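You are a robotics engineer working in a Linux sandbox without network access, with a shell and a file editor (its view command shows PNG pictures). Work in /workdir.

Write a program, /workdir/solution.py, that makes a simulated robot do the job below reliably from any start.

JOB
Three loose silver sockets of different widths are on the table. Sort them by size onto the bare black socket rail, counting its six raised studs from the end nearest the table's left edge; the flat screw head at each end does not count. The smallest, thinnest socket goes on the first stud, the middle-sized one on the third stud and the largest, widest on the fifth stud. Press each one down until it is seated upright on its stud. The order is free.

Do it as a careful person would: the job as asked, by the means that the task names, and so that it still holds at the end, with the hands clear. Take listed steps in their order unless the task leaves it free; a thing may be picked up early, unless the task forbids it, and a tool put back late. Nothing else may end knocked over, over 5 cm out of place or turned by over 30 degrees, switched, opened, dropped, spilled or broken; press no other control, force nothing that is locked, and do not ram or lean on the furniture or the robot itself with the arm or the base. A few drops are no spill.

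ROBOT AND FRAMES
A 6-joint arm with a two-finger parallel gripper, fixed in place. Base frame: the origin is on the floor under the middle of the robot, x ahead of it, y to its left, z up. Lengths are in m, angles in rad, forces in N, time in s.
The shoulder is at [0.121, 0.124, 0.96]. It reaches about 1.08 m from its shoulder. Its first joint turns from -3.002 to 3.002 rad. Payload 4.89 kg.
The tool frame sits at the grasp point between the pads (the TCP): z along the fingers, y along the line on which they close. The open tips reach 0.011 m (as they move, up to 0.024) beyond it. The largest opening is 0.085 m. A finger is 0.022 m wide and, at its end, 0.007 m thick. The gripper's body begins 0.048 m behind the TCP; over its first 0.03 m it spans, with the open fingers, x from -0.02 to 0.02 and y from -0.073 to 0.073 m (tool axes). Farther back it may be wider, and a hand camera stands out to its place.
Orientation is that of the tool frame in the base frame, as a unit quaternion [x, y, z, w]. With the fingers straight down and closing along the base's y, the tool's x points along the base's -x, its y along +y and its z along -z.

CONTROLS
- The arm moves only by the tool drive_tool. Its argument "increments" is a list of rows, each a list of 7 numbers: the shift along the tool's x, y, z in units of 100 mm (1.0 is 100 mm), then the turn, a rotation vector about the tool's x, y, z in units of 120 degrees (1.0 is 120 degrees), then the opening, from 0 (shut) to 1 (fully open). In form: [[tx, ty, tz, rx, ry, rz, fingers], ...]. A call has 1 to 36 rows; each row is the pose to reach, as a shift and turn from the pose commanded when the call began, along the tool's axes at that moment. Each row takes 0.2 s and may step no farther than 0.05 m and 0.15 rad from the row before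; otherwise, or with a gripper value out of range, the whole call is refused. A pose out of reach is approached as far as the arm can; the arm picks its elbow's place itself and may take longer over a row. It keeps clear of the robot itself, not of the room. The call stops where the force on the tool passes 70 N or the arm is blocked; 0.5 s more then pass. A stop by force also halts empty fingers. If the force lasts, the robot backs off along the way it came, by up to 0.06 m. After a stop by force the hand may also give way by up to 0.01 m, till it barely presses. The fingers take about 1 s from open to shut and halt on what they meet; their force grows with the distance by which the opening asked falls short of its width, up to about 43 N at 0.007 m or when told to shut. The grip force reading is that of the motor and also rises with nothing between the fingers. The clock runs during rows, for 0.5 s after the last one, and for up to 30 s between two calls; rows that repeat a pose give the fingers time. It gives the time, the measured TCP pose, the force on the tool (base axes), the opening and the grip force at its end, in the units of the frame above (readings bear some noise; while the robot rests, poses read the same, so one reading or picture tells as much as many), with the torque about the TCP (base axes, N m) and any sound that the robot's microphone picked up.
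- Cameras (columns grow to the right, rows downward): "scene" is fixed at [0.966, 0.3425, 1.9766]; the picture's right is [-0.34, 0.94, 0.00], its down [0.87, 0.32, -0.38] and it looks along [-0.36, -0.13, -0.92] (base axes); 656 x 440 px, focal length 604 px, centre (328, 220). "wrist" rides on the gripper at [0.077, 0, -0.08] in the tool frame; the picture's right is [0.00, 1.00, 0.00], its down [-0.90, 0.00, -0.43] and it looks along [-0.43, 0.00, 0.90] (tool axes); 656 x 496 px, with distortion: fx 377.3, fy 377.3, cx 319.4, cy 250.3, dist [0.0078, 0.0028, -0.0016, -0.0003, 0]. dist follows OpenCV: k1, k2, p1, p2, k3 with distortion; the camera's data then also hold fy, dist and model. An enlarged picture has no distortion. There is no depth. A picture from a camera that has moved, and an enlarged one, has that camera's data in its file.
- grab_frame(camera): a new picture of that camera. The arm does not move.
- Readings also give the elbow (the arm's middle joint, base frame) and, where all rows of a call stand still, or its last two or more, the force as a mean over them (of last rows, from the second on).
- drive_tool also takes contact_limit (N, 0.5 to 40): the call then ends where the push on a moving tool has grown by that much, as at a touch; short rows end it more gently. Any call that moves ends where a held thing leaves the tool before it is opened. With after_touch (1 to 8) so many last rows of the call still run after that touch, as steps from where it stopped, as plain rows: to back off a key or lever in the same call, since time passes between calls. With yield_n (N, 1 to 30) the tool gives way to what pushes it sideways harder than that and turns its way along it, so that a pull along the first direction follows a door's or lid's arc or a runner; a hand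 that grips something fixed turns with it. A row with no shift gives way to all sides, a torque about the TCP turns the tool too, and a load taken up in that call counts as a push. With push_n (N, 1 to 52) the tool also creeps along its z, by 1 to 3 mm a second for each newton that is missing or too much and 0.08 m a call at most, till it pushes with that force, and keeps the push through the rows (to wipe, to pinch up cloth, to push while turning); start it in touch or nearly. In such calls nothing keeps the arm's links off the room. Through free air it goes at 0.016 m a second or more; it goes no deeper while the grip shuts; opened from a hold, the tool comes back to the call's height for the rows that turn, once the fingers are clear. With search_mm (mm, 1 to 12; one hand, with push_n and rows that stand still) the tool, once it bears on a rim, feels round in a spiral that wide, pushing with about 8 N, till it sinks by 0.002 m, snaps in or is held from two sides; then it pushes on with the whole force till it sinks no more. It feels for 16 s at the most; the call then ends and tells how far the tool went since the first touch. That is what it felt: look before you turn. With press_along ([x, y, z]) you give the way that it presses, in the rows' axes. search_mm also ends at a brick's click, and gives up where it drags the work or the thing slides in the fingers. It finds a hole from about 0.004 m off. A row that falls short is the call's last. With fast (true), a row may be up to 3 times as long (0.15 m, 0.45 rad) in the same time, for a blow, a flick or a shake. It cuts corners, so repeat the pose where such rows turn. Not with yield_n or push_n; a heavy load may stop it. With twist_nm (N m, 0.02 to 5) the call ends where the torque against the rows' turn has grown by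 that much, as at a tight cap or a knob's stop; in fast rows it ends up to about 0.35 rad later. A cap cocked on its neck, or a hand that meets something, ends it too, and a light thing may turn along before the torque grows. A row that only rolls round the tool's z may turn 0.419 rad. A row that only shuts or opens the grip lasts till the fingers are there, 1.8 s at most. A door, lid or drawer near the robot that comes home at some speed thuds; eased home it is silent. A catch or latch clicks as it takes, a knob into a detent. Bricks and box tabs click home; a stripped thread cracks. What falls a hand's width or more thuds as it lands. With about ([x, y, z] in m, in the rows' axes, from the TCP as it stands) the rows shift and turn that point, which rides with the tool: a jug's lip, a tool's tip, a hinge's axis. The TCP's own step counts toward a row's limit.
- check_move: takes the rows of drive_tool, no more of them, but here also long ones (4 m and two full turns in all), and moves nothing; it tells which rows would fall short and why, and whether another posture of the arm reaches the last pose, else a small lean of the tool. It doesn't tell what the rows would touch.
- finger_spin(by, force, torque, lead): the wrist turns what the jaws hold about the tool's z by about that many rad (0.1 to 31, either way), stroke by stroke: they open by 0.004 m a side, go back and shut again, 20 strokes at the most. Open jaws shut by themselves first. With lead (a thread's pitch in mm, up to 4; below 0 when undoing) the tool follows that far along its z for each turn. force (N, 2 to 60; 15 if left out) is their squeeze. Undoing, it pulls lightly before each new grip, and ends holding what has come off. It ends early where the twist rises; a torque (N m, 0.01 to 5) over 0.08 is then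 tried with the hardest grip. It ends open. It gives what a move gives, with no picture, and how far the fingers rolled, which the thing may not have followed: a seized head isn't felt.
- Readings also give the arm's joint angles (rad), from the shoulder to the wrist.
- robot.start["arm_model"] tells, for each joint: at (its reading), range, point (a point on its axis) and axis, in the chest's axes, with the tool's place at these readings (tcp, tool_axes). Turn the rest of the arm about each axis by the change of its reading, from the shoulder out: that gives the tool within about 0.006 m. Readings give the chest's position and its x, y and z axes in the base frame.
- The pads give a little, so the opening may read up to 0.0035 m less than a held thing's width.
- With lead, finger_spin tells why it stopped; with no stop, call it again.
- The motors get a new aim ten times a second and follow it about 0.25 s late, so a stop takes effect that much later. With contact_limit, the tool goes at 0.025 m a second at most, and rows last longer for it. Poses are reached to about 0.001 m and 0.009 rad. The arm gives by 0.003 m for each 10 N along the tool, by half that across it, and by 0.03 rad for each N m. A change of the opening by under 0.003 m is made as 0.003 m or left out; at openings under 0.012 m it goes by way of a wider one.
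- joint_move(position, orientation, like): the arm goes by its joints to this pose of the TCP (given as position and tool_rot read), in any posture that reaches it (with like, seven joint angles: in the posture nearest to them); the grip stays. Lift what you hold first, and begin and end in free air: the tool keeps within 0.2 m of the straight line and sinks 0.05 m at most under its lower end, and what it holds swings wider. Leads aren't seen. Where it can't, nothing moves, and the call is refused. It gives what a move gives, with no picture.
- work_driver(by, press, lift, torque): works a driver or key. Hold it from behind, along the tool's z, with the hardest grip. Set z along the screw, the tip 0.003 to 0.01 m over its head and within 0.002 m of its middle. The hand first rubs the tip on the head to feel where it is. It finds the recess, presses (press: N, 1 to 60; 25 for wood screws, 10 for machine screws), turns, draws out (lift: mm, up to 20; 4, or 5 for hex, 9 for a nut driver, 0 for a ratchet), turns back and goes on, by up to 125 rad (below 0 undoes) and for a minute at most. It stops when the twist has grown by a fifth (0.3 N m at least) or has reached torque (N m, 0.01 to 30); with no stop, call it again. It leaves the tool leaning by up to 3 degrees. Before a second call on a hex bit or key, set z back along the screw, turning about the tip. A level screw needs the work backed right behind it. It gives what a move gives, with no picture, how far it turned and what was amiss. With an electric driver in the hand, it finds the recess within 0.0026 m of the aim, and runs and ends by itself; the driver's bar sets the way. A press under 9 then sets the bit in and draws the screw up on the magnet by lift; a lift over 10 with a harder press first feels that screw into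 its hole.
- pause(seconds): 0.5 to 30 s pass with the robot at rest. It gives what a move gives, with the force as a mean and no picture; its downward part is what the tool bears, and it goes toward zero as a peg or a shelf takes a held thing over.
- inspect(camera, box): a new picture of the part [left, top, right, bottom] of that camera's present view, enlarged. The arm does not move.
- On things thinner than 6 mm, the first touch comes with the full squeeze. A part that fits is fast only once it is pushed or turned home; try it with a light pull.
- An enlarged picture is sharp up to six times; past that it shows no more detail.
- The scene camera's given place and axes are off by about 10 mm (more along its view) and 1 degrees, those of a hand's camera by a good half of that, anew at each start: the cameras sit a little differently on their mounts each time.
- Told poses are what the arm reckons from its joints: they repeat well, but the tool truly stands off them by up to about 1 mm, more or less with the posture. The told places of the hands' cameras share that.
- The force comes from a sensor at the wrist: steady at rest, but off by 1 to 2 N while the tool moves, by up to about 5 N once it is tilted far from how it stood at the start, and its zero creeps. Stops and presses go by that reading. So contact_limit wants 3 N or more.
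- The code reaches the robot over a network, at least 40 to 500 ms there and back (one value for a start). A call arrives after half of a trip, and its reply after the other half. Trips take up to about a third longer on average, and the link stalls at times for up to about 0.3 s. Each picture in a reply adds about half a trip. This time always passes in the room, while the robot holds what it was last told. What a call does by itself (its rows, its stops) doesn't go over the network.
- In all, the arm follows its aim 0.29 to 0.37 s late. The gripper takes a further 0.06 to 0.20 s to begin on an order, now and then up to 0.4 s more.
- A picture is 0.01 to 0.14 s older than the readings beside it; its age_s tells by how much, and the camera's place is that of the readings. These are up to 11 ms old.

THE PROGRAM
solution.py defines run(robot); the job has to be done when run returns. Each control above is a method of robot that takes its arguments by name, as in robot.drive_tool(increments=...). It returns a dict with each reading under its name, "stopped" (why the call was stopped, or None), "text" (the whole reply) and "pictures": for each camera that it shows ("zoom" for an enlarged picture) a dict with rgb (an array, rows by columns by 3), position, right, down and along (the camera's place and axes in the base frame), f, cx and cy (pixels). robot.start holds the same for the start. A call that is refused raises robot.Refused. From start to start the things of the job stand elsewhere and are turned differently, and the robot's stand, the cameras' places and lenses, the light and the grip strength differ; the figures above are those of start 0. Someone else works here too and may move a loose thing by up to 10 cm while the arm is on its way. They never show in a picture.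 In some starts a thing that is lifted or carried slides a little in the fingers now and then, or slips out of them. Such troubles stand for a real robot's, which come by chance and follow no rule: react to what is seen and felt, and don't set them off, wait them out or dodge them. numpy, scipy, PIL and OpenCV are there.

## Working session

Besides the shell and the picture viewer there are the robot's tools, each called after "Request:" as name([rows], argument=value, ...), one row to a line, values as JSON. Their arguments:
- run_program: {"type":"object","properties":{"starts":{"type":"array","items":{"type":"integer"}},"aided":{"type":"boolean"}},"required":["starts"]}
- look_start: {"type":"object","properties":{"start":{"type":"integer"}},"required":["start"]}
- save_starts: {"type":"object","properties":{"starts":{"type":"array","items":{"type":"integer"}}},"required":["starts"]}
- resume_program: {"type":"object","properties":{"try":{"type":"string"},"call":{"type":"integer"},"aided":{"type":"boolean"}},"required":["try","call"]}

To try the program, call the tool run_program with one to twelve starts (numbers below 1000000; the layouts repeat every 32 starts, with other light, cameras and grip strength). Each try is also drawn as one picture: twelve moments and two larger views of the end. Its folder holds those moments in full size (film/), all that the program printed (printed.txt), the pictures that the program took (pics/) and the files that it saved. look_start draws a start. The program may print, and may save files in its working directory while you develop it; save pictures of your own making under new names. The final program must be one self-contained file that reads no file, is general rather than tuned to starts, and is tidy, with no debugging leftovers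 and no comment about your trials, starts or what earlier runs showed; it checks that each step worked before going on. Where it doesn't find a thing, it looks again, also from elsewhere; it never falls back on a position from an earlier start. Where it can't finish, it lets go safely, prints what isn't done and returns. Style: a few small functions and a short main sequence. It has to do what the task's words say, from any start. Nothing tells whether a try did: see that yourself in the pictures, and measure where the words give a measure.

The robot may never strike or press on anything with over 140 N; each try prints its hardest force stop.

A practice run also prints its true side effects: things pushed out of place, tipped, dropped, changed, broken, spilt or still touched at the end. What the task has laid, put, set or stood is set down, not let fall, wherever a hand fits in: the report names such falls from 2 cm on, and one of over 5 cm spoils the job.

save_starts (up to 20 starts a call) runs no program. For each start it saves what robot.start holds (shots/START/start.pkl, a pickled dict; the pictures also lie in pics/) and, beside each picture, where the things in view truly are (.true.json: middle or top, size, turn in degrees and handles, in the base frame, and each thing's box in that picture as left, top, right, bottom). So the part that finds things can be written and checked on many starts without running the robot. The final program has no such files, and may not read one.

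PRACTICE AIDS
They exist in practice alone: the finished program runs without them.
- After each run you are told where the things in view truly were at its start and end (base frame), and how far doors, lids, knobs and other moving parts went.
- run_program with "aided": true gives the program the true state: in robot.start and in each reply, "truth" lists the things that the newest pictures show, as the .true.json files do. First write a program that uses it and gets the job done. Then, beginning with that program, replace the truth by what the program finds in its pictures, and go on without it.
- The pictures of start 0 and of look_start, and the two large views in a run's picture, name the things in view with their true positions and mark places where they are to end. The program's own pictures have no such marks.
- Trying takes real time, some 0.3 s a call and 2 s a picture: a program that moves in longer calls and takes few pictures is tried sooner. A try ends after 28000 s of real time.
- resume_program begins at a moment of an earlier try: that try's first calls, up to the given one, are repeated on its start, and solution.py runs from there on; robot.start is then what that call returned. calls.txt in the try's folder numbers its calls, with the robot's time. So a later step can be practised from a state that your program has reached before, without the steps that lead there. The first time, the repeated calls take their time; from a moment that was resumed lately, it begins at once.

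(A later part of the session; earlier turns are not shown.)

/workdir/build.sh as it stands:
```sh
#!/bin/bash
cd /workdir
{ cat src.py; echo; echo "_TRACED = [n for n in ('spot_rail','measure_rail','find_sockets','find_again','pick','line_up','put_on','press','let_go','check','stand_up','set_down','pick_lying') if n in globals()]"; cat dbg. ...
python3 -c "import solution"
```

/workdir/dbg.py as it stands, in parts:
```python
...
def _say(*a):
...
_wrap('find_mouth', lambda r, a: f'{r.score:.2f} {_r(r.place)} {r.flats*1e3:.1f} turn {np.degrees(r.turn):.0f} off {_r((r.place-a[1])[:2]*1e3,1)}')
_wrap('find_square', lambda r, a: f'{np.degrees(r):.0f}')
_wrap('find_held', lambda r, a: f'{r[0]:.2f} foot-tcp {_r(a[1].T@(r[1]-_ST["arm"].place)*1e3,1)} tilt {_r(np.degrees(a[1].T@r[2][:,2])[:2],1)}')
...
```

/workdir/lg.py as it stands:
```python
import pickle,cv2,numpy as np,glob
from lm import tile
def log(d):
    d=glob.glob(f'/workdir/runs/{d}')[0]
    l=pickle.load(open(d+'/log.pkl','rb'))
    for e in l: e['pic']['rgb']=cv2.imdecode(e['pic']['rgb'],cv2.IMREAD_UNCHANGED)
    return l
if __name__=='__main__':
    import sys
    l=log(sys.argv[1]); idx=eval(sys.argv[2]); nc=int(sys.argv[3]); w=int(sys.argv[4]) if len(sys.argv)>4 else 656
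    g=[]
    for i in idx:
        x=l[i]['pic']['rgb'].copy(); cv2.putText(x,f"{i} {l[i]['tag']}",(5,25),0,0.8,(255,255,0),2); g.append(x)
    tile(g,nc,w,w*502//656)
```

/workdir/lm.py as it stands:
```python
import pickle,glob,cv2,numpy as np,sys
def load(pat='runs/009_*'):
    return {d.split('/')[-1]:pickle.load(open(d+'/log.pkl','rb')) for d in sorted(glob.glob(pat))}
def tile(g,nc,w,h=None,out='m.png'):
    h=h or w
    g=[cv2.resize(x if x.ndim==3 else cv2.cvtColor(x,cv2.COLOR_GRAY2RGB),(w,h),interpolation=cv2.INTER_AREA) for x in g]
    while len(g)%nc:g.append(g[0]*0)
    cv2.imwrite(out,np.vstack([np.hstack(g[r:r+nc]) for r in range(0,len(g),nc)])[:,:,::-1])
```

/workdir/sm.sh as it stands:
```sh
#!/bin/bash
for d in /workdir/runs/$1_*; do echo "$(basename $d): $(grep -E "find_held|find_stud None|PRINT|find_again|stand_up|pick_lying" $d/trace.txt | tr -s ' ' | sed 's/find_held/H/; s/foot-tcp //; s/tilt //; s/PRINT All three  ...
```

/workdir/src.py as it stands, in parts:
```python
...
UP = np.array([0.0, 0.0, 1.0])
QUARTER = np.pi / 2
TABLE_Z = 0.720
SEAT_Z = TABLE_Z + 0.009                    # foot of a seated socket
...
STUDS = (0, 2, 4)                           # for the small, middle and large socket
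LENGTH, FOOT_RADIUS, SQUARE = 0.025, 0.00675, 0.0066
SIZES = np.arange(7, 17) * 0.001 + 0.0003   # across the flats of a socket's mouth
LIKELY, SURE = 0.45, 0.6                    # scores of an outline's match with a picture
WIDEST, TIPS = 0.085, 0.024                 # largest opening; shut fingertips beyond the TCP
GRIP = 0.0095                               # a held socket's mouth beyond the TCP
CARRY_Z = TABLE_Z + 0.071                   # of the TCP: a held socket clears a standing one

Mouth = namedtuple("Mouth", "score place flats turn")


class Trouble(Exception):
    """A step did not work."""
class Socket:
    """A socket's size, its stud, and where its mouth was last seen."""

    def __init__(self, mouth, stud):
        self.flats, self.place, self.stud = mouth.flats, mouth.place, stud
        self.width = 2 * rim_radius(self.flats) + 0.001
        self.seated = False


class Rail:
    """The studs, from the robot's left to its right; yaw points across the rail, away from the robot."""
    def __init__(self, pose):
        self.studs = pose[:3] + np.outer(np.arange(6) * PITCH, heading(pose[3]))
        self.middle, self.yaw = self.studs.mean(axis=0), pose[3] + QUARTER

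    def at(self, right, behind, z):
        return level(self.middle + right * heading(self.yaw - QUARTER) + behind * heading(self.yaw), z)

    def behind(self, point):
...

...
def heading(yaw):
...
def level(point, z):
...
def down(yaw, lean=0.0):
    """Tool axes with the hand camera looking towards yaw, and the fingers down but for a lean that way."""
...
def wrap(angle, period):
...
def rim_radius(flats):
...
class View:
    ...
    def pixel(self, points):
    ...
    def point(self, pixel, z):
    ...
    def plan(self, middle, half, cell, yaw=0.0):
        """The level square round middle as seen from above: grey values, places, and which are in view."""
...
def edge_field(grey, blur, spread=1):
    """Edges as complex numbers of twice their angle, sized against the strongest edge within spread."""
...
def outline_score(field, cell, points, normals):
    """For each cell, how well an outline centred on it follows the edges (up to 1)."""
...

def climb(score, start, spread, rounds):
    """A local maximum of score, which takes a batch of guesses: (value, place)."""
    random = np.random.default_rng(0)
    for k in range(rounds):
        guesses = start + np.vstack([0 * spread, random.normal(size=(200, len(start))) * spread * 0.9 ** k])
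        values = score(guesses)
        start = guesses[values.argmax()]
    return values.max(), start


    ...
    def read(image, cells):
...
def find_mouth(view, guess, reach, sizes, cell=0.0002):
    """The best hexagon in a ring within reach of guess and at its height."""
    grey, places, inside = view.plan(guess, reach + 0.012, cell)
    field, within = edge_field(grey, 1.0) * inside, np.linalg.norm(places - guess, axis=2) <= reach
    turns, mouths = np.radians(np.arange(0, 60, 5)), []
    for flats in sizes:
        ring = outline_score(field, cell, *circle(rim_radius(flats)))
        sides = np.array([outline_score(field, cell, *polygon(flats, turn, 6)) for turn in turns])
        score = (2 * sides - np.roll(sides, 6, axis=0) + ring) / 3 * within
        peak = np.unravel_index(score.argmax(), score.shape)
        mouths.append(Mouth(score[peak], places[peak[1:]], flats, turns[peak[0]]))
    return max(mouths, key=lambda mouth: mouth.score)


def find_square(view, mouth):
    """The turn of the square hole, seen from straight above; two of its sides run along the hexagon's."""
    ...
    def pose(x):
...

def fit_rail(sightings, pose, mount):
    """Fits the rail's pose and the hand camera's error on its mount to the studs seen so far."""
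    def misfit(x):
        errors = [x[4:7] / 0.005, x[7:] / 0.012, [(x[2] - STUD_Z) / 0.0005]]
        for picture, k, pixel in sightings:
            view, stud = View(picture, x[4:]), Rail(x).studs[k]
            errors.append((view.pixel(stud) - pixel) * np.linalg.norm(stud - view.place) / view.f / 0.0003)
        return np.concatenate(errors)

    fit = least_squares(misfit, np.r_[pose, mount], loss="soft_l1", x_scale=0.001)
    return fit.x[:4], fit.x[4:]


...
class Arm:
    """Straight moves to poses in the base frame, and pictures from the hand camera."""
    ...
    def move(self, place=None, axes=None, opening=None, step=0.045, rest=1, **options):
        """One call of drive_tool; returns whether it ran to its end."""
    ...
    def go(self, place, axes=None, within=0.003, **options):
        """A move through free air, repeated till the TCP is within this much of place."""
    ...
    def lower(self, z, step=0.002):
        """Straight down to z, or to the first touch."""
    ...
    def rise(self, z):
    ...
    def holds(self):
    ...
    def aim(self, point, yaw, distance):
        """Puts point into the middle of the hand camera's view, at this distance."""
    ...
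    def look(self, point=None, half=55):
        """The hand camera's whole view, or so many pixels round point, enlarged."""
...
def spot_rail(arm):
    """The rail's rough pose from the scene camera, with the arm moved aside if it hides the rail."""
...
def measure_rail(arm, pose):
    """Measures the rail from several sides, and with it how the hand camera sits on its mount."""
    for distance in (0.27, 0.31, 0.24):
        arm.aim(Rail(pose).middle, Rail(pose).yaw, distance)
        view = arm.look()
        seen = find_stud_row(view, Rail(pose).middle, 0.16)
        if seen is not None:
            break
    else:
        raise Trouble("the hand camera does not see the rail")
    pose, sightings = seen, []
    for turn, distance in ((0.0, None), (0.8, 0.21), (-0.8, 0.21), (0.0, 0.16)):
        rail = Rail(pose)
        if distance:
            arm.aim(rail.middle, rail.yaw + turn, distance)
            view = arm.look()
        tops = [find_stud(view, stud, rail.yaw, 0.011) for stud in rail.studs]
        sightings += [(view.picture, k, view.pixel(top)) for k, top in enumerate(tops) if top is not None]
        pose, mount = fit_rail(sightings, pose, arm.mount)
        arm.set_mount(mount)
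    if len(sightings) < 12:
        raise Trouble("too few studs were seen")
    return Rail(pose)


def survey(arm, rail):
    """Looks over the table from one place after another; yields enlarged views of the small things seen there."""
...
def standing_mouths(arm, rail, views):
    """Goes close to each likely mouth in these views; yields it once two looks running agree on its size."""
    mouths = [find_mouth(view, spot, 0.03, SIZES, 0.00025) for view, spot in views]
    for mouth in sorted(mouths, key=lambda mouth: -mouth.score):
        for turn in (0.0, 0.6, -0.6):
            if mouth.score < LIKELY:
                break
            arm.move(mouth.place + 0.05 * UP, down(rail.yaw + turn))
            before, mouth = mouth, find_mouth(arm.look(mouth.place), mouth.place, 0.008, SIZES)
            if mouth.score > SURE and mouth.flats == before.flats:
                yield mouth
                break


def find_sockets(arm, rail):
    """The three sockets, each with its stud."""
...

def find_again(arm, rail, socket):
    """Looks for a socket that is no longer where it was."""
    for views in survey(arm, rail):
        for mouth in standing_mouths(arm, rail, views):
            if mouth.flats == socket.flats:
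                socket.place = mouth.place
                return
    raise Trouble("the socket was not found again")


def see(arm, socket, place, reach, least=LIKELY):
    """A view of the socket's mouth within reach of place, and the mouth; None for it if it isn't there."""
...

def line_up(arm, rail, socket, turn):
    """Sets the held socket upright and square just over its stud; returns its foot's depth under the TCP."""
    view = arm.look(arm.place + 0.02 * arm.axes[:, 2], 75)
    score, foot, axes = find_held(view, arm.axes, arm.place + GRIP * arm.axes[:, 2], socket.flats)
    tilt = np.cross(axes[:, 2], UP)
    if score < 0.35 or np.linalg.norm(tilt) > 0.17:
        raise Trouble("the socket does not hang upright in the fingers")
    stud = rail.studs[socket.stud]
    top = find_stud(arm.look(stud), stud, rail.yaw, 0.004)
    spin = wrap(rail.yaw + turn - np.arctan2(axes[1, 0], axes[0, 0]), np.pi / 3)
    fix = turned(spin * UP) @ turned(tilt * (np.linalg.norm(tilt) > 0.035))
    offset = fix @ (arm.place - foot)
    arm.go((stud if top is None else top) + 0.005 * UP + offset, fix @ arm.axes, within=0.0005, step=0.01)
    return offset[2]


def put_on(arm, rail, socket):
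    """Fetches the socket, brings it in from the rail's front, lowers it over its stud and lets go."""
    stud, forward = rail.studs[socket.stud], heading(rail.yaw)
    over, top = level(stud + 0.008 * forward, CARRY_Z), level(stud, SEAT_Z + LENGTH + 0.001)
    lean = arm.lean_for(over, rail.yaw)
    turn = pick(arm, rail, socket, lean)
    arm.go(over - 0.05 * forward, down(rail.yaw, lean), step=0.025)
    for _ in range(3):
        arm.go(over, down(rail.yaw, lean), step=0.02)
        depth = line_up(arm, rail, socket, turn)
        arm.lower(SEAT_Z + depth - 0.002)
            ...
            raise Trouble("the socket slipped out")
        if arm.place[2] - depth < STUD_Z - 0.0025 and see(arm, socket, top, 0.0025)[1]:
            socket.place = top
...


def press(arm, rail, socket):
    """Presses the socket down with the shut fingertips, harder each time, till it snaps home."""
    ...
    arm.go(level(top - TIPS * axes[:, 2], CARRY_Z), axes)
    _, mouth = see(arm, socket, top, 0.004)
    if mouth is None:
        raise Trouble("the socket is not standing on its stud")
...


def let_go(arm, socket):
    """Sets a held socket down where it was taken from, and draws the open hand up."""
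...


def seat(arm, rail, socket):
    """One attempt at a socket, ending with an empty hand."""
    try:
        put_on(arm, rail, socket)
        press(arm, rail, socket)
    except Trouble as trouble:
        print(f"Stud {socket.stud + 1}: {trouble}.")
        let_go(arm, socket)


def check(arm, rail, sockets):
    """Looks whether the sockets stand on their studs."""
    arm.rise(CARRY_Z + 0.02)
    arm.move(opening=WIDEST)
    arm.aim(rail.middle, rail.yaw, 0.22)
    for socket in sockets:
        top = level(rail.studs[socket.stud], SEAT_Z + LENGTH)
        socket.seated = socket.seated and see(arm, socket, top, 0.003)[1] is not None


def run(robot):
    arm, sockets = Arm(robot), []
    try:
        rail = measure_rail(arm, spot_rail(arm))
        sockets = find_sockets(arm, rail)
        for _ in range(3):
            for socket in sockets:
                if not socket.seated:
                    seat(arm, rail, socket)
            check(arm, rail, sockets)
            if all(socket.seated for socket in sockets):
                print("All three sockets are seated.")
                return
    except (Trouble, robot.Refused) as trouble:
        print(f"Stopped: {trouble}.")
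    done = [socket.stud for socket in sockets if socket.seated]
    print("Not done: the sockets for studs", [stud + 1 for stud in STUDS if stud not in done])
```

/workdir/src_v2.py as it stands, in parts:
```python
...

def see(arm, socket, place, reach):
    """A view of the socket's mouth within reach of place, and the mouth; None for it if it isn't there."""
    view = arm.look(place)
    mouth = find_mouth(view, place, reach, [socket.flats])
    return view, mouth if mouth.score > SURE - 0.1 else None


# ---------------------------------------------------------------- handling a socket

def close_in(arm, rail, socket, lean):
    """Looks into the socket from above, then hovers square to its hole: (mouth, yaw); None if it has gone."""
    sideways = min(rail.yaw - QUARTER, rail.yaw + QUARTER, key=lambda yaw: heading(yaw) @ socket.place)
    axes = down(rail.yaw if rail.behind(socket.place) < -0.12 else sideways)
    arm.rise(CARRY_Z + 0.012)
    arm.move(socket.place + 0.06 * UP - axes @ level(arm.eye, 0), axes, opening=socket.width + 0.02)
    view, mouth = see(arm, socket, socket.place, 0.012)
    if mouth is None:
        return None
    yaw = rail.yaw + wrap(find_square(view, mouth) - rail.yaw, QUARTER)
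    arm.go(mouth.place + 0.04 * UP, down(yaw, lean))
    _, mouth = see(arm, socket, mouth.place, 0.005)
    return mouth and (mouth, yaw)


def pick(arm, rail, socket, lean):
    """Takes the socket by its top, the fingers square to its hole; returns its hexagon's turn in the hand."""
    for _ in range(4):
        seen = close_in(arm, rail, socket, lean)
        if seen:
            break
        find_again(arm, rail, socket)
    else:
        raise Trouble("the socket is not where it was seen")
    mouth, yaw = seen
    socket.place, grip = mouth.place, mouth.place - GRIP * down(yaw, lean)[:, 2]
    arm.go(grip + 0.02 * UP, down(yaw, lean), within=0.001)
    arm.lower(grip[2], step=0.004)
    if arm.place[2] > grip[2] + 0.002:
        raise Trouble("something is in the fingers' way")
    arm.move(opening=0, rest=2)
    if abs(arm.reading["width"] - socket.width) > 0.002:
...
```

```bash
cd /workdir && grep -h "fit_rail" runs/01[135]_*/trace.txt | awk 'NR%4==0{printf "%s ",$2}'; echo; cp src.py src_v3.py && python3 - <<'EOF'
s=open('src.py').read()
def rep(a,b):
    global s
    assert s.count(a)==1,(s.count(a),a)
    s=s.replace(a,b)
def between(a,b,new):
    global s
    i=s.index(a); j=s.index(b,i) if b else len(s)
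    s=s[:i]+new+s[j:]

rep('''LIKELY, SURE = 0.45, 0.6                    # scores of an outline's match with a picture''',
'''LIKELY, SURE, FALLEN = 0.45, 0.6, 0.3       # least scores of a mouth, and of a socket on its side''')
rep('''
Mouth = namedtuple("Mouth", "score place flats turn")
''','''SLANT = 0.45                                # of the hand, to take a fallen socket and stand it up

Match = namedtuple("Match", "score place flats turn")
''')
rep('''"""A socket's size, its stud, and where its mouth was last seen."""''','''"""A socket's size, its stud, and where its mouth is (None while it is lost)."""''')
rep("mouths.append(Mouth(","mouths.append(Match(")
rep('''def fit_rail(''','''def lying_outline(yaw, flats, ray):
    """The sides and ends of a socket whose foot points towards yaw, seen along ray, as complex numbers."""
    axis, arc = heading(yaw), np.linspace(0.4, np.pi - 0.4, 20)[:, None]
    side = np.cross(axis, ray) / np.linalg.norm(np.cross(axis, ray))
    arch, lines = np.cos(arc) * side + np.sin(arc) * np.cross(axis, side), []
    for end, shoulder, radius in ((-LENGTH / 2, 0.001, rim_radius(flats) + 0.0004), (LENGTH / 2, 0.005, FOOT_RADIUS)):
        length = np.linspace(end, shoulder, 16)[:, None] * axis
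        lines += [length + radius * side, length - radius * side, end * axis + radius * arch]
    return [(line - line[:, 2:] * ray / ray[2]) @ [1, 1j, 0] for line in lines]


def find_lying(view, guess, flats):
    """The best outline of a socket on its side near guess: its middle, and the way from its mouth to its foot."""
    cell, guess = 0.0003, view.point(view.pixel(guess), TABLE_Z + rim_radius(flats) + 0.0005)
    grey, places, inside = view.plan(guess, 0.04, cell)
    sharp = np.exp(np.log(grey + 15) - cv2.GaussianBlur(np.log(grey + 15), (0, 0), 2.5) + 4) - 15
    field, matches = edge_field(sharp, 1.0) * inside, []
    for yaw in np.radians(np.arange(0, 360, 6)):
        parts = [outline_score(field, cell, line, 1j * np.gradient(line) / abs(np.gradient(line)))
                 for line in lying_outline(yaw, flats, guess - view.place)]
        score = (np.mean(parts, axis=0) + np.min(parts, axis=0)) / 2
        peak = np.unravel_index(score.argmax(), score.shape)
        matches.append(Match(score[peak], places[peak], flats, yaw))
    return max(matches, key=lambda match: match.score)


def fit_rail(''')
rep('''    for distance in (0.27, 0.31, 0.24):
        arm.aim(Rail(pose).middle, Rail(pose).yaw, distance)
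''','''    for turn, distance in ((0.0, 0.27), (0.6, 0.3), (-0.6, 0.3), (0.0, 0.34)):
        arm.aim(Rail(pose).middle, Rail(pose).yaw + turn, distance)
''')
between('def find_again(','def line_up(','''def see(arm, socket, place, reach):
    """The socket's mouth within reach of place; None if it isn't there."""
    mouth = find_mouth(arm.look(place), place, reach, [socket.flats])
    return mouth if mouth.score > LIKELY else None


# ---------------------------------------------------------------- handling a socket

def grasp(arm, socket, grip, axes):
    """Comes down with the TCP to grip, shuts the fingers on the socket and lifts it."""
    arm.go(grip + 0.02 * UP, axes, within=0.001)
    arm.lower(grip[2], step=0.004)
    if arm.place[2] > grip[2] + 0.002:
        raise Trouble("something is in the fingers' way")
    arm.move(opening=0, rest=2)
    if abs(arm.reading["width"] - socket.width) > 0.002:
        raise Trouble("the grip missed")
    arm.go(level(arm.place, CARRY_Z), step=0.015)


def let_go(arm, socket):
    """Sets a held socket down at its place, and draws the open hand up."""
    if arm.holds():
        arm.rise(CARRY_Z)
        arm.move(level(socket.place, CARRY_Z), step=0.025)
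        arm.lower(TABLE_Z + 0.015)
    arm.move(opening=socket.width + 0.02, rest=2)
    arm.rise(CARRY_Z + 0.02)


def stand_up(arm, rail, socket, place):
    """Lays a fallen socket down in front of the rail, its foot to the right, and from there stands it on end."""
    spare, right, grip_z = rail.at(0.05, -0.15, place[2]), rail.yaw - QUARTER, TABLE_Z + TIPS + 0.002
    for turn in (0.0, -0.5, 0.5, 0.0):
        arm.go(level(place, CARRY_Z), down(rail.yaw + turn), opening=socket.width + 0.02)
        lying = find_lying(arm.look(place, 70), place, socket.flats)
        if lying.score < FALLEN:
            continue
        socket.place = lying.place
        if np.linalg.norm(lying.place - spare) < 0.04 and abs(wrap(lying.turn - right, 2 * np.pi)) < 0.5:
            grasp(arm, socket, level(lying.place - 0.012 * heading(lying.turn), grip_z + 0.002), down(lying.turn, SLANT))
            arm.go(level(spare, CARRY_Z), down(right, SLANT - QUARTER))
            let_go(arm, socket)
            return
        yaw = rail.yaw + wrap(lying.turn - rail.yaw, np.pi)
        grasp(arm, socket, level(lying.place, grip_z), down(yaw))
        arm.go(level(spare, CARRY_Z), down(rail.yaw), step=0.025)
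        arm.go(arm.place, down(yaw + right - lying.turn))
        socket.place = place = spare
        let_go(arm, socket)
    raise Trouble("the fallen socket could not be stood up")


def find_again(arm, rail, socket):
    """Looks for a lost socket, and stands it up if it has fallen over."""
    for views in survey(arm, rail):
        for mouth in standing_mouths(arm, rail, views):
            if mouth.flats == socket.flats:
                socket.place = mouth.place
                return
        for lying in [find_lying(view, spot, socket.flats) for view, spot in views]:
            if lying.score > FALLEN:
                stand_up(arm, rail, socket, lying.place)
                return find_again(arm, rail, socket)
    raise Trouble("the socket was not found again")


def pick(arm, rail, socket, lean):
    """Takes the socket by its top, the fingers square to its hole; returns its hexagon's turn in the hand."""
    sideways = min(rail.yaw - QUARTER, rail.yaw + QUARTER, key=lambda yaw: heading(yaw) @ socket.place)
    axes = down(rail.yaw if rail.behind(socket.place) < -0.12 else sideways)
    arm.rise(CARRY_Z + 0.012)
    arm.move(socket.place + 0.06 * UP - axes @ level(arm.eye, 0), axes, opening=socket.width + 0.02)
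    view = arm.look(socket.place)
    mouth = find_mouth(view, socket.place, 0.012, [socket.flats])
    yaw = rail.yaw + wrap(find_square(view, mouth) - rail.yaw, QUARTER)
    arm.go(mouth.place + 0.04 * UP, down(yaw, lean))
    mouth = see(arm, socket, mouth.place, 0.005)
    if mouth is None:
        raise Trouble("the socket is no longer where it was")
    socket.place = mouth.place
    grasp(arm, socket, mouth.place - GRIP * down(yaw, lean)[:, 2], down(yaw, lean))
    return mouth.turn - yaw


''')
rep("and see(arm, socket, top, 0.0025)[1]:","and see(arm, socket, top, 0.0025):")
rep("    _, mouth = see(arm, socket, top, 0.004)\n","    mouth = see(arm, socket, top, 0.004)\n")
i=s.rindex('def let_go(')
s=s[:i]+'''def seat(arm, rail, socket):
    """One attempt at a socket, ending with an empty hand."""
    try:
        if socket.place is None:
            find_again(arm, rail, socket)
        put_on(arm, rail, socket)
        press(arm, rail, socket)
    except (Trouble, arm.robot.Refused) as trouble:
        print(f"Stud {socket.stud + 1}: {trouble}.")
        let_go(arm, socket)


def check(arm, rail, sockets):
    """Looks which sockets stand on their studs; the others count as lost."""
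    arm.rise(CARRY_Z + 0.02)
    arm.move(opening=WIDEST)
    arm.aim(rail.middle, rail.yaw, 0.22)
    for socket in sockets:
        mouth = see(arm, socket, level(rail.studs[socket.stud], SEAT_Z + LENGTH), 0.004)
        socket.place = mouth.place if mouth else None
        socket.seated = socket.seated and mouth is not None


def run(robot):
    arm, sockets = Arm(robot), []
    try:
        rail = measure_rail(arm, spot_rail(arm))
        sockets = find_sockets(arm, rail)
        for _ in range(3):
            for socket in sockets:
                if not socket.seated:
                    seat(arm, rail, socket)
            check(arm, rail, sockets)
            if all(socket.seated for socket in sockets):
                print("All three sockets are seated.")
                return
    except (Trouble, robot.Refused) as trouble:
        print(f"Stopped: {trouble}.")
    done = [socket.stud for socket in sockets if socket.seated]
    print("Not done: the sockets for studs", [stud + 1 for stud in STUDS if stud not in done])
'''
open('src.py','w').write(s)
EOF
cat > drop.py <<'EOF'


# ---- practice-only: emulate a slip-out
_grasp = grasp
_DROPS = {}
def grasp(arm, socket, grip, axes):
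    _grasp(arm, socket, grip, axes)
    rnd = np.random.default_rng(int(arm.robot.start['pictures']['scene']['rgb'].sum()) % 100000)
    k = STUDS[rnd.integers(3)]
    if socket.stud == k and k not in _DROPS:
        _DROPS[k] = 1
        rail = _ST['rail']; stud = rail.studs[k]
        f = rnd.uniform(0, 1)
        goal = level(arm.place + f * (stud - 0.04 * heading(rail.yaw) - arm.place), CARRY_Z)
        arm.move(goal, down(rail.yaw + rnd.uniform(-0.5, 0.5), rnd.uniform(0.1, 0.2)), step=0.025)
        arm.move(arm.place + 0.02 * heading(rail.yaw), opening=socket.width + 0.006, step=0.005)
        arm.move(opening=0, rest=2)
        _say('PRINT emulated drop', k, f)
        raise Trouble('emulated slip')
_mr = measure_rail
def measure_rail(*a):
    _ST['rail'] = _mr(*a); return _ST['rail']
EOF
sed -i "s/^_wrap('find_square'/_wrap('find_lying', lambda r, a: f'{r.score:.2f} {_r(r.place)} turn {np.degrees(r.turn):.0f}')\n_wrap('find_square'/" dbg.py
./build.sh && cat drop.py >> solution.py && python3 -c "import solution"; grep -n "see(" src.py
```

```text
24 24 24 24 24 24 24 24 24 24 24 24 24 24 24 24 24 24 24 24 24 24 24 24 24 
481:def see(arm, socket, place, reach):
558:    mouth = see(arm, socket, mouth.place, 0.005)
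595:        if arm.place[2] - depth < STUD_Z - 0.0025 and see(arm, socket, top, 0.0025):
609:    mouth = see(arm, socket, top, 0.004)
646:        mouth = see(arm, socket, level(rail.studs[socket.stud], SEAT_Z + LENGTH), 0.004)
```

```bash
cd /workdir && python3 - <<'EOF'
s=open('src.py').read()
def rep(a,b):
    global s
    assert s.count(a)==1,(s.count(a),a)
    s=s.replace(a,b)
def between(a,b,new):
    global s
    i=s.index(a); j=s.index(b,i) if b else len(s)
    s=s[:i]+new+s[j:]
rep('''        raise Trouble("the grip missed")
''','''        arm.move(opening=socket.width + 0.02, rest=2)
        raise Trouble("the grip missed")
''')
between('def stand_up(','def pick(','''def lay_aside(arm, rail, socket, lying):
    """Takes a fallen socket to the spare place and lays it down there with its foot to the right."""
    yaw = rail.yaw + wrap(lying.turn - rail.yaw, np.pi)
    grasp(arm, socket, level(lying.place, TABLE_Z + TIPS + 0.002), down(yaw))
    socket.place = rail.spare
    arm.go(level(rail.spare, CARRY_Z), down(rail.yaw), step=0.025)
    arm.go(arm.place, down(yaw + rail.right - lying.turn))
    let_go(arm, socket)


def tip_up(arm, rail, socket, lying):
    """Takes a lying socket aslant by its mouth, turns it upright and sets it on its foot."""
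    grip = level(lying.place - 0.011 * heading(lying.turn), TABLE_Z + TIPS + 0.004)
    grasp(arm, socket, grip, down(lying.turn, SLANT))
    arm.go(level(socket.place, CARRY_Z), down(rail.right, SLANT - QUARTER))
    let_go(arm, socket)
    socket.place = level(socket.place - (grip - lying.place)[2] * heading(rail.right), TABLE_Z + LENGTH)


def stand_up(arm, rail, socket, place):
    """Stands up the socket that seems to lie at place; returns whether that was done."""
    for turn in (0.0, -0.5, 0.5, 0.0):
        arm.rise(CARRY_Z)
        arm.go(level(place, CARRY_Z), down(rail.yaw + turn), opening=socket.width + 0.02)
        lying = find_lying(arm.look(place, 70), place, socket.flats)
        if lying.score > FALLEN:
            socket.place = lying.place
            if np.linalg.norm(lying.place - rail.spare) < 0.04 and np.cos(lying.turn - rail.right) > 0.85:
                tip_up(arm, rail, socket, lying)
                return True
            lay_aside(arm, rail, socket, lying)
            place = rail.spare
    return False


def find_again(arm, rail, socket):
    """Looks for a lost socket, and stands it up if it has fallen over."""
    for views in survey(arm, rail):
        for mouth in standing_mouths(arm, rail, views):
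            if mouth.flats == socket.flats:
                socket.place = mouth.place
                return
        matches = [find_lying(view, spot, socket.flats) for view, spot in views]
        if any(stand_up(arm, rail, socket, lying.place) for lying in matches if lying.score > FALLEN):
            return
    raise Trouble("the socket was not found again")


''')
rep('''        self.middle, self.yaw = self.studs.mean(axis=0), pose[3] + QUARTER
''','''        self.middle, self.right, self.yaw = self.studs.mean(axis=0), pose[3], pose[3] + QUARTER
        self.spare = self.at(0.05, -0.15, TABLE_Z + FOOT_RADIUS)    # room to stand up a fallen socket
''')
rep("right * heading(self.yaw - QUARTER)","right * heading(self.right)")
rep("min(rail.yaw - QUARTER, rail.yaw + QUARTER, key","min(rail.right, rail.right + np.pi, key")
open('src.py','w').write(s)
EOF
sed -i "s/'stand_up','set_down','pick_lying'/'stand_up','lay_aside','tip_up'/" build.sh; sed -i 's/pick_lying/lay_aside|tip_up|find_lying 0.[3-9]/' sm.sh
./build.sh && cat drop.py >> solution.py && python3 -c "import solution"
```

```text
(no output)
```

Request:
run_program(starts=[1003,100002,9], aided=true)

```text
start 1003: the program ran to its end; ended at 273 s after 162 calls; force stops 0; side effects: none; picture: runs/020_start1003/film.png
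truly, at the start (base frame, m): socket middle [0.116, 0.692, 0.732], turned 47.0 degrees; socket stud middle [0.182, 0.862, 0.728], turned 0.0 degrees; socket middle [0.097, 0.771, 0.732], turned -110.0 degrees; socket stud middle [0.248, 0.862, 0.728], turned 0.0 degrees; socket middle [0.23, 0.787, 0.732], turned -153.0 degrees; socket stud middle [0.314, 0.862, 0.728], turned 0.0 degrees; nut middle [0.425, 0.845, 0.724], turned 0.0 degrees
truly, at the end (base frame, m): socket middle [0.182, 0.862, 0.742], turned 0.0 degrees; socket stud middle [0.182, 0.862, 0.728], turned 0.0 degrees; socket middle [0.248, 0.862, 0.742], turned -86.0 degrees; socket stud middle [0.248, 0.862, 0.728], turned 0.0 degrees; socket middle [0.282, 0.829, 0.73], turned 145.0 degrees; socket stud middle [0.314, 0.862, 0.728], turned 0.0 degrees; bolt middle [0.265, 0.915, 0.729], turned 10.0 degrees; bolt middle [0.34, 0.915, 0.729], turned 35.0 degrees; air valve lever middle [0.203, 0.98, 0.927], turned to 0.0 degrees (shut 0.0, open 90.0); nut middle [0.425, 0.845, 0.724], turned 0.0 degrees; air line plug middle [0.405, 0.966, 0.726], turned 0.0 degrees; nut middle [0.453, 0.851, 0.724], turned 25.0 degrees; spanner middle [0.03, 0.88, 0.724], turned 8.0 degrees; hex key middle [0.47, 0.98, 0.722], turned -50.0 degrees; spanner middle [0.02, 0.825, 0.723], turned 3.0 degrees; drain cock middle [0.02, 0.981, 0.741], turned to 0.0 degrees (shut 0.0, open 90.0)
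truly, parts that move: air valve lever turns from 0 (shut) to 90 (open) degrees: 0 at the start, 0 to 0 on the way, 0 at the end; drain cock turns from 0 (shut) to 90 (open) degrees: 0 at the start, 0 to 0 on the way, 0 at the end
Stud 5: emulated slip.
Stud 5: something is in the fingers' way.
Stud 5: something is in the fingers' way.
Not done: the sockets for studs [5]

start 100002: the program ran to its end; ended at 309 s after 181 calls; force stops 0; side effects: none; picture: runs/020_start100002/film.png
truly, at the start (base frame, m): socket middle [0.191, 0.505, 0.732], turned 85.0 degrees; socket stud middle [0.232, 0.762, 0.728], turned 0.0 degrees; socket middle [0.017, 0.613, 0.732], turned -108.0 degrees; socket stud middle [0.298, 0.762, 0.728], turned 0.0 degrees; socket middle [0.278, 0.631, 0.732], turned -150.0 degrees; socket stud middle [0.364, 0.762, 0.728], turned 0.0 degrees; air valve lever middle [0.253, 0.88, 0.927], turned to 0.0 degrees (shut 0.0, open 90.0); pressure knob middle [0.17, 0.927, 0.962], turned to 135.0 degrees (shut 0.0, open 270.0); spanner middle [0.07, 0.725, 0.723], turned 3.0 degrees; bolt middle [0.28, 0.804, 0.729], turned 10.0 degrees; bolt middle [0.355, 0.804, 0.729], turned 35.0 degrees; spanner middle [0.08, 0.78, 0.724], turned 8.0 degrees; compressor switch middle [0.012, 0.883, 0.908], turned to 0.0 degrees (shut 0.0, open 90.0); safety valve ring middle [0.04, 0.927, 0.979], slid to -0.0 (shut 0.0, open 0.008); nut middle [0.44, 0.734, 0.724], turned 0.0 degrees; nut middle [0.468, 0.74, 0.724], turned 25.0 degrees
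truly, at the end (base frame, m): socket middle [0.232, 0.762, 0.742], turned 3.0 degrees; socket stud middle [0.232, 0.762, 0.728], turned 0.0 degrees; socket middle [0.298, 0.762, 0.742], turned -90.0 degrees; socket stud middle [0.298, 0.762, 0.728], turned 0.0 degrees; socket middle [0.364, 0.762, 0.742], turned 179.0 degrees; socket stud middle [0.364, 0.762, 0.728], turned 0.0 degrees; bolt middle [0.28, 0.804, 0.729], turned 10.0 degrees; bolt middle [0.355, 0.804, 0.729], turned 35.0 degrees; air valve lever middle [0.253, 0.88, 0.927], turned to 0.0 degrees (shut 0.0, open 90.0); nut middle [0.44, 0.734, 0.724], turned 0.0 degrees; nut middle [0.468, 0.74, 0.724], turned 25.0 degrees; air line plug middle [0.455, 0.866, 0.726], turned 0.0 degrees; nut middle [0.496, 0.746, 0.724], turned 50.0 degrees; pressure knob middle [0.17, 0.927, 0.962], turned to 135.0 degrees (shut 0.0, open 270.0); spanner middle [0.08, 0.78, 0.724], turned 8.0 degrees; spanner middle [0.07, 0.725, 0.723], turned 3.0 degrees
truly, parts that move: air valve lever turns from 0 (shut) to 90 (open) degrees: 0 at the start, 0 to 0 on the way, 0 at the end; pressure knob turns from 0 (shut) to 270 (open) degrees: 135 at the start, 135 to 135 on the way, 135 at the end; compressor switch turns from 0 (shut) to 90 (open) degrees: 0 at the start, 0 to 0 on the way, 0 at the end; safety valve ring slides from 0 (shut) to 8 (open) mm: -0 at the start, -0 to -0 on the way, -0 at the end; drain cock turns from 0 (shut) to 90 (open) degrees: 0 at the start, 0 to 0 on the way, 0 at the end
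Stud 1: emulated slip.
All three sockets are seated.

start 9: the program ran to its end; ended at 281 s after 157 calls; force stops 0; side effects: none; picture: runs/020_start9/film.png
truly, at the start (base frame, m): socket middle [0.179, 0.611, 0.732], turned -104.0 degrees; socket stud middle [0.282, 0.862, 0.728], turned 0.0 degrees; socket middle [0.093, 0.766, 0.732], turned -36.0 degrees; socket stud middle [0.348, 0.862, 0.728], turned 0.0 degrees; socket middle [0.268, 0.641, 0.732], turned 94.0 degrees; socket stud middle [0.414, 0.862, 0.728], turned 0.0 degrees; spanner middle [0.12, 0.825, 0.723], turned 3.0 degrees
truly, at the end (base frame, m): socket middle [0.282, 0.862, 0.742], turned -90.0 degrees; socket stud middle [0.282, 0.862, 0.728], turned 0.0 degrees; socket middle [0.27, 0.946, 0.729], turned -118.0 degrees; socket stud middle [0.348, 0.862, 0.728], turned 0.0 degrees; socket middle [0.414, 0.862, 0.742], turned 90.0 degrees; socket stud middle [0.414, 0.862, 0.728], turned 0.0 degrees; bolt middle [0.405, 0.925, 0.729], turned 35.0 degrees; bolt middle [0.33, 0.925, 0.729], turned 10.0 degrees; air valve lever middle [0.303, 0.98, 0.927], turned to 0.0 degrees (shut 0.0, open 90.0); nut middle [0.49, 0.855, 0.724], turned 0.0 degrees; nut middle [0.518, 0.861, 0.724], turned 25.0 degrees; nut middle [0.546, 0.867, 0.724], turned 50.0 degrees; air line plug middle [0.505, 0.966, 0.726], turned 0.0 degrees; spanner middle [0.13, 0.88, 0.724], turned 8.0 degrees; hex key middle [0.57, 0.98, 0.722], turned -50.0 degrees; spanner middle [0.12, 0.825, 0.723], turned 3.0 degrees
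truly, parts that move: air valve lever turns from 0 (shut) to 90 (open) degrees: 0 at the start, 0 to 0 on the way, 0 at the end
Stud 3: emulated slip.
Stud 3: a pose is out of reach.
Stud 3: a pose is out of reach.
Not done: the sockets for studs [3]
```

```bash
cd /workdir && ./sm.sh 020 900; grep -A12 -m1 "^stand_up" runs/020_start1003/trace.txt | cut -c1-220; echo; grep -A42 -m1 "^stand_up" runs/020_start100002/trace.txt | cut -c1-200; grep -A6 -m1 "^stand_up" runs/020_start9/trace.txt | cut -c1-250; python3 - <<'EOF'
from lg import *
g=[]
for d in ('020_start1003','020_start100002'):
    l=log(d); g+=[e['pic']['rgb'] for e in l if e['tag'] in('stand_up','let_go')][:3]
tile(g,3,520,398)
EOF
```

```text
020_start100002: PRINT emulated drop 0 0.3991571933019673;PRINT Stud 1: emulated slip.; H 0.71 [0.4, -0.0, 34.4] [-0.5, 0.1]; H 0.69 [0.2, 0.1, 34.5] [-0.3, 0.0];find_again [0]; find_lying 0.39 [0.1986, 0.6602, 0.7262] turn 96; find_lying 0.31 [-0.0825, 0.8154, 0.7262] turn 132;stand_up [0]; find_lying 0.33 [0.1995, 0.6622, 0.7262] turn 96;lay_aside [0]; find_lying 0.41 [0.3604, 0.614, 0.7262] turn 0;tip_up [0]; H 0.63 [0.2, 0.2, 34.1] [0.1, -0.2];OK; snaps: 35 25 25 
020_start1003:  H 0.67 [-1.1, -1.0, 34.3] [0.4, -0.2]; H 0.71 [-0.2, -1.3, 34.1] [0.0, 0.1];PRINT emulated drop 4 0.3809982260113923;PRINT Stud 5: emulated slip.;find_again [4]; find_lying 0.49 [0.2822, 0.8295, 0.7297] turn 234; find_lying 0.55 [0.2816, 0.8291, 0.7297] turn 234; find_lying 0.57 [0.2817, 0.8293, 0.7297] turn 234;stand_up [4]; find_lying 0.50 [0.2825, 0.8292, 0.7297] turn 234;lay_aside [4];PRINT Stud 5: something is in the fingers' way.;find_again [4]; find_lying 0.49 [0.2828, 0.8298, 0.7297] turn 234; find_lying 0.56 [0.2822, 0.8291, 0.7297] turn 234; find_lying 0.55 [0.2822, 0.8292, 0.7297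] turn 234;stand_up [4]; find_lying 0.54 [0.2828, 0.8304, 0.7297] turn 234;lay_aside [4];PRINT Stud 5: something is in the fingers' way.;PRINT Not done: the sockets for studs [5]; snaps: 25 35 
020_start9:  H 0.63 [-0.1, 1.2, 34.4] [0.2, 0.2];PRINT emulated drop 2 0.46020677731946935;PRINT Stud 3: emulated slip.; H 0.68 [2.6, 1.3, 33.7] [-4.8, -0.0];find_again [2]; find_lying 0.46 [0.2687, 0.9466, 0.7286] turn 336;stand_up [2];PRINT Stud 3: a pose is out of reach.;find_again [2]; find_lying 0.46 [0.2683, 0.9465, 0.7286] turn 336;stand_up [2];PRINT Stud 3: a pose is out of reach.;PRINT Not done: the sockets for studs [3]; snaps: 25 35 
stand_up [4]
     #124 197.3 [0.282, 0.8302, 0.7906] [0.0, 0.2, 0.3] 0.0399   
     #125 look 48 [(0.014, [0.182, 0.862, 0.742], 0.0, 0), (0.017, [0.248, 0.862, 0.742], -86.0, 0), (0.019, [0.282, 0.829, 0.73], 145.0, 90)]
   find_lying 0.50 [0.2825, 0.8292, 0.7297] turn 234
lay_aside [4]
     #126 201.3 [0.2823, 0.8292, 0.7661] [0.5, 0.4, 0.1] 0.0399   
     #127 203.3 [0.2826, 0.8291, 0.7491] [0.5, -0.5, 0.7] 0.0399 {'contact_limit': 5}  stopped in row 6: the force on the tool changed by as much as was asked; the commanded pose now lies on the ro
PRINT Stud 5: something is in the fingers' way.
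let_go [4]
     #128 204.7 [0.2825, 0.8292, 0.7491] [0.4, -0.6, 0.4] 0.0399   
     #129 206.7 [0.2827, 0.8293, 0.8109] [-0.2, -0.1, 0.3] 0.0399   
check []
     #130 208.7 [0.2827, 0.8292, 0.8109] [0.1, 0.3, 0.3] 0.0851   

stand_up [0]
     #123 205.2 [0.1981, 0.6601, 0.7909] [-0.3, 0.6, -0.3] 0.0327   
     #124 look 47 [(0.014, [0.2, 0.66, 0.727], 6.0, 90), (0.019, [0.364, 0.762, 0.742], 179.0, 0)]
   find_lying 0.33 [0.1995, 0.6622, 0.7262] turn 96
lay_aside [0]
     #125 208.7 [0.1993, 0.6631, 0.7658] [0.2, 0.3, -0.2] 0.0327   
     #126 210.6 [0.1995, 0.6626, 0.7461] [0.0, 0.7, 0.4] 0.0327 {'contact_limit': 5}  
     #127 212.7 [0.1995, 0.6626, 0.7463] [0.0, 0.6, 0.5] 0.014   
     #128 214.4 [0.1994, 0.6631, 0.791] [0.5, 0.2, -0.5] 0.014   
     #129 216.8 [0.3646, 0.6125, 0.7913] [-0.3, 0.6, -0.2] 0.014   
     #130 220.3 [0.3645, 0.6127, 0.791] [0.0, 0.4, -0.1] 0.014   
let_go [0]
     #131 221.6 [0.3645, 0.6127, 0.791] [-0.2, 0.5, -0.6] 0.014   
     #132 227.6 [0.3645, 0.6127, 0.7461] [0.5, 1.0, 0.2] 0.0135 {'contact_limit': 5}  stopped in row 26: the force on the tool changed by as much as was asked; the commanded pose now lies on the r
     #133 229.5 [0.3644, 0.6127, 0.7461] [0.5, 0.3, 0.2] 0.0324   
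     #134 231.6 [0.3642, 0.6125, 0.8109] [0.3, 0.2, -0.4] 0.0324   
     #135 234.2 [0.3656, 0.6131, 0.7909] [0.5, 0.4, 0.1] 0.0324   
     #136 look 48 [(0.014, [0.36, 0.612, 0.727], -104.0, 93), (0.019, [0.364, 0.762, 0.742], 179.0, 0)]
   find_lying 0.41 [0.3604, 0.614, 0.7262] turn 0
tip_up [0]
     #137 239.3 [0.3484, 0.6143, 0.7682] [0.1, 0.7, -1.2] 0.0324   
     #138 240.6 [0.3495, 0.6135, 0.768] [-0.4, 0.7, -1.4] 0.0324   
     #139 242.6 [0.3498, 0.6134, 0.7482] [0.0, 0.4, -0.9] 0.0324 {'contact_limit': 5}  
     #140 244.7 [0.3496, 0.6134, 0.7483] [-0.7, 0.7, -0.5] 0.0127   
     #141 246.4 [0.3498, 0.6136, 0.7908] [-0.1, 0.8, -2.2] 0.0127   
     #142 249.9 [0.3605, 0.6141, 0.7915] [1.5, -1.1, 2.1] 0.0127   
let_go [0]
     #143 251.2 [0.3604, 0.614, 0.7904] [1.9, -1.4, 1.3] 0.0127   
     #144 257.1 [0.3602, 0.6141, 0.7437] [2.0, -1.0, 3.1] 0.0124 {'contact_limit': 5}  stopped in row 27: the force on the tool changed by as much as was asked; the commanded pose now lies on the r
     #145 259.0 [0.3602, 0.6141, 0.7437] [1.7, -1.1, 2.5] 0.0324   
     #146 261.1 [0.3601, 0.614, 0.8107] [2.4, -1.2, 1.8] 0.0324   
put_on [0]
pick [0]
     #148 265.2 [0.3355, 0.6957, 0.8054] [0.4, 0.1, -0.4] 0.0324   
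     #149 look 49 [(0.014, [0.339, 0.614, 0.732], -5.0, 0), (0.019, [0.364, 0.762, 0.742], 179.0, 0)]
   find_mouth 0.72 [0.3386, 0.6154, 0.745] 8.3 turn 55 off [0.0, 1.4]
   find_square 175
     #150 267.1 [0.3386, 0.6152, 0.7852] [0.3, 0.6, 0.0] 0.0324   
     #151 look 50 [(0.014, [0.339, 0.614, 0.732], -5.0, 0), (0.019, [0.364, 0.762, 0.742], 179.0, 0)]
   find_mouth 0.70 [0.3386, 0.6156, 0.745] 8.3 turn 55 off [0.0, 0.2]
     #152 268.8 [0.3385, 0.6157, 0.7744] [-0.1, 0.6, 0.3] 0.0324   
     #153 270.6 [0.3392, 0.6156, 0.7545] [0.0, 0.6, 0.2] 0.0324 {'contact_limit': 5}  
     #154 272.7 [0.3391, 0.6157, 0.7544] [-0.1, 0.6, 0.5] 0.0124   
stand_up [2]
     #125 212.1 [0.2638, 0.8969, 0.8288] [0.4, -1.0, 0.5] 0.0373   
     #126 213.2 [0.2635, 0.8981, 0.8265] [0.5, -0.7, -0.6] 0.0373   
     #127 214.3 [0.2637, 0.8989, 0.8251] [0.1, -0.6, -0.2] 0.0373   
PRINT Stud 3: a pose is out of reach.
let_go [2]
     #128 215.9 [0.2637, 0.8989, 0.8252] [0.1, -0.5, -0.6] 0.0373   
```

View /workdir/m.png

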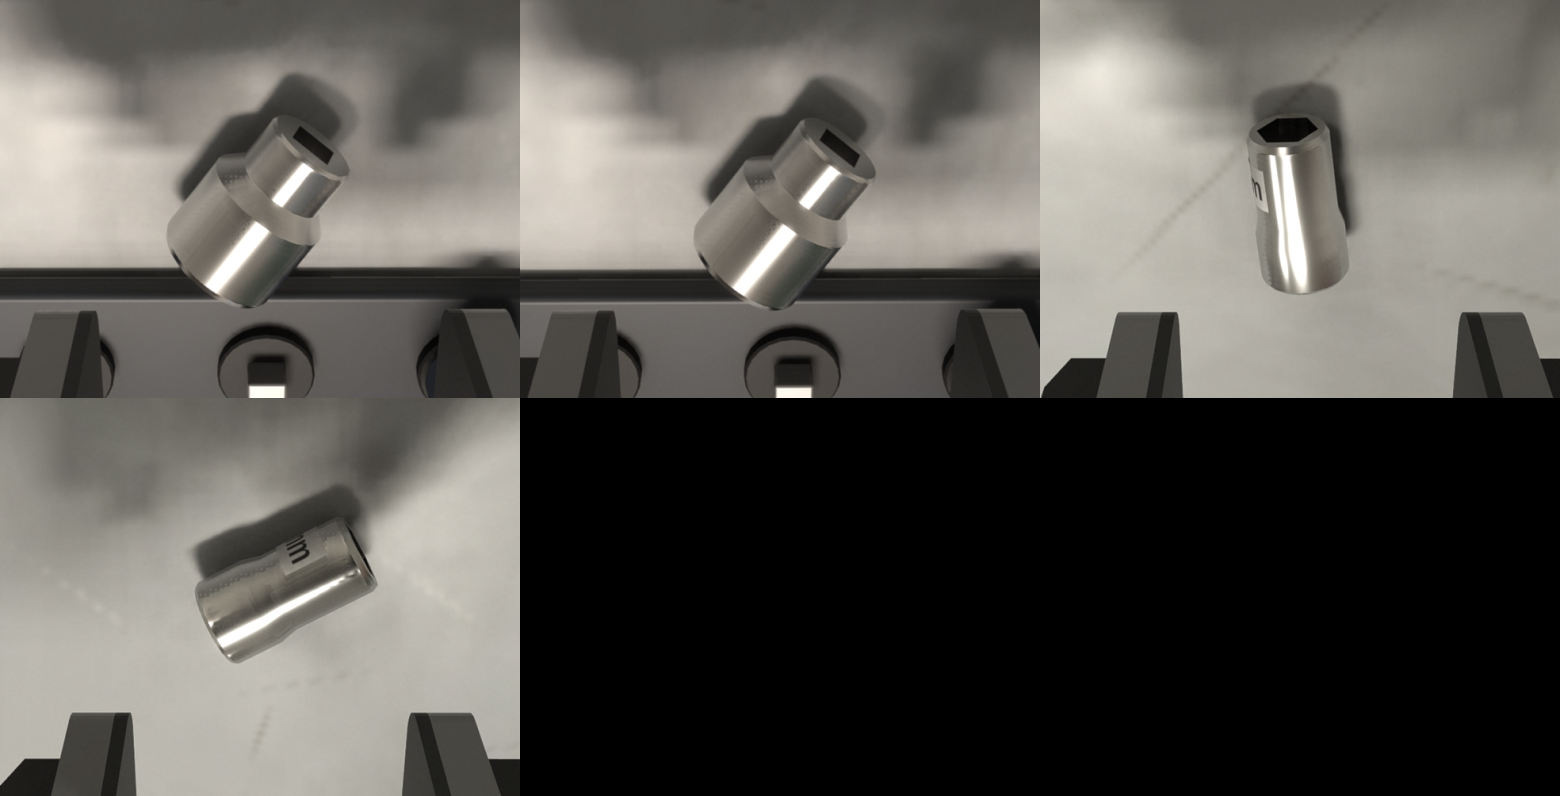

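```bash
cd /workdir && python3 - <<'EOF'
s=open('src.py').read()
def rep(a,b):
    global s
    assert s.count(a)==1,(s.count(a),a)
    s=s.replace(a,b)
rep("if arm.place[2] > grip[2] + 0.002:","if arm.place[2] > grip[2] + 0.004:")
rep("matches = [find_lying(view, spot, socket.flats) for view, spot in views]","matches = best_first(find_lying(view, spot, socket.flats) for view, spot in views)")
rep('''    mouths = [find_mouth(view, spot, 0.03, SIZES, 0.00025) for view, spot in views]
    for mouth in sorted(mouths, key=lambda mouth: -mouth.score):
''','''    for mouth in best_first(find_mouth(view, spot, 0.03, SIZES, 0.00025) for view, spot in views):
''')
rep("return max(mouths, key=lambda mouth: mouth.score)","return best_first(mouths)[0]")
rep("return max(matches, key=lambda match: match.score)","return best_first(matches)[0]")
rep('''def climb(''','''def best_first(matches):
    return sorted(matches, key=lambda match: -match.score)


def climb(''')
open('src.py','w').write(s)
EOF
./build.sh && cat drop.py >> solution.py && python3 -c "import solution"
```

```text
(no output)
```

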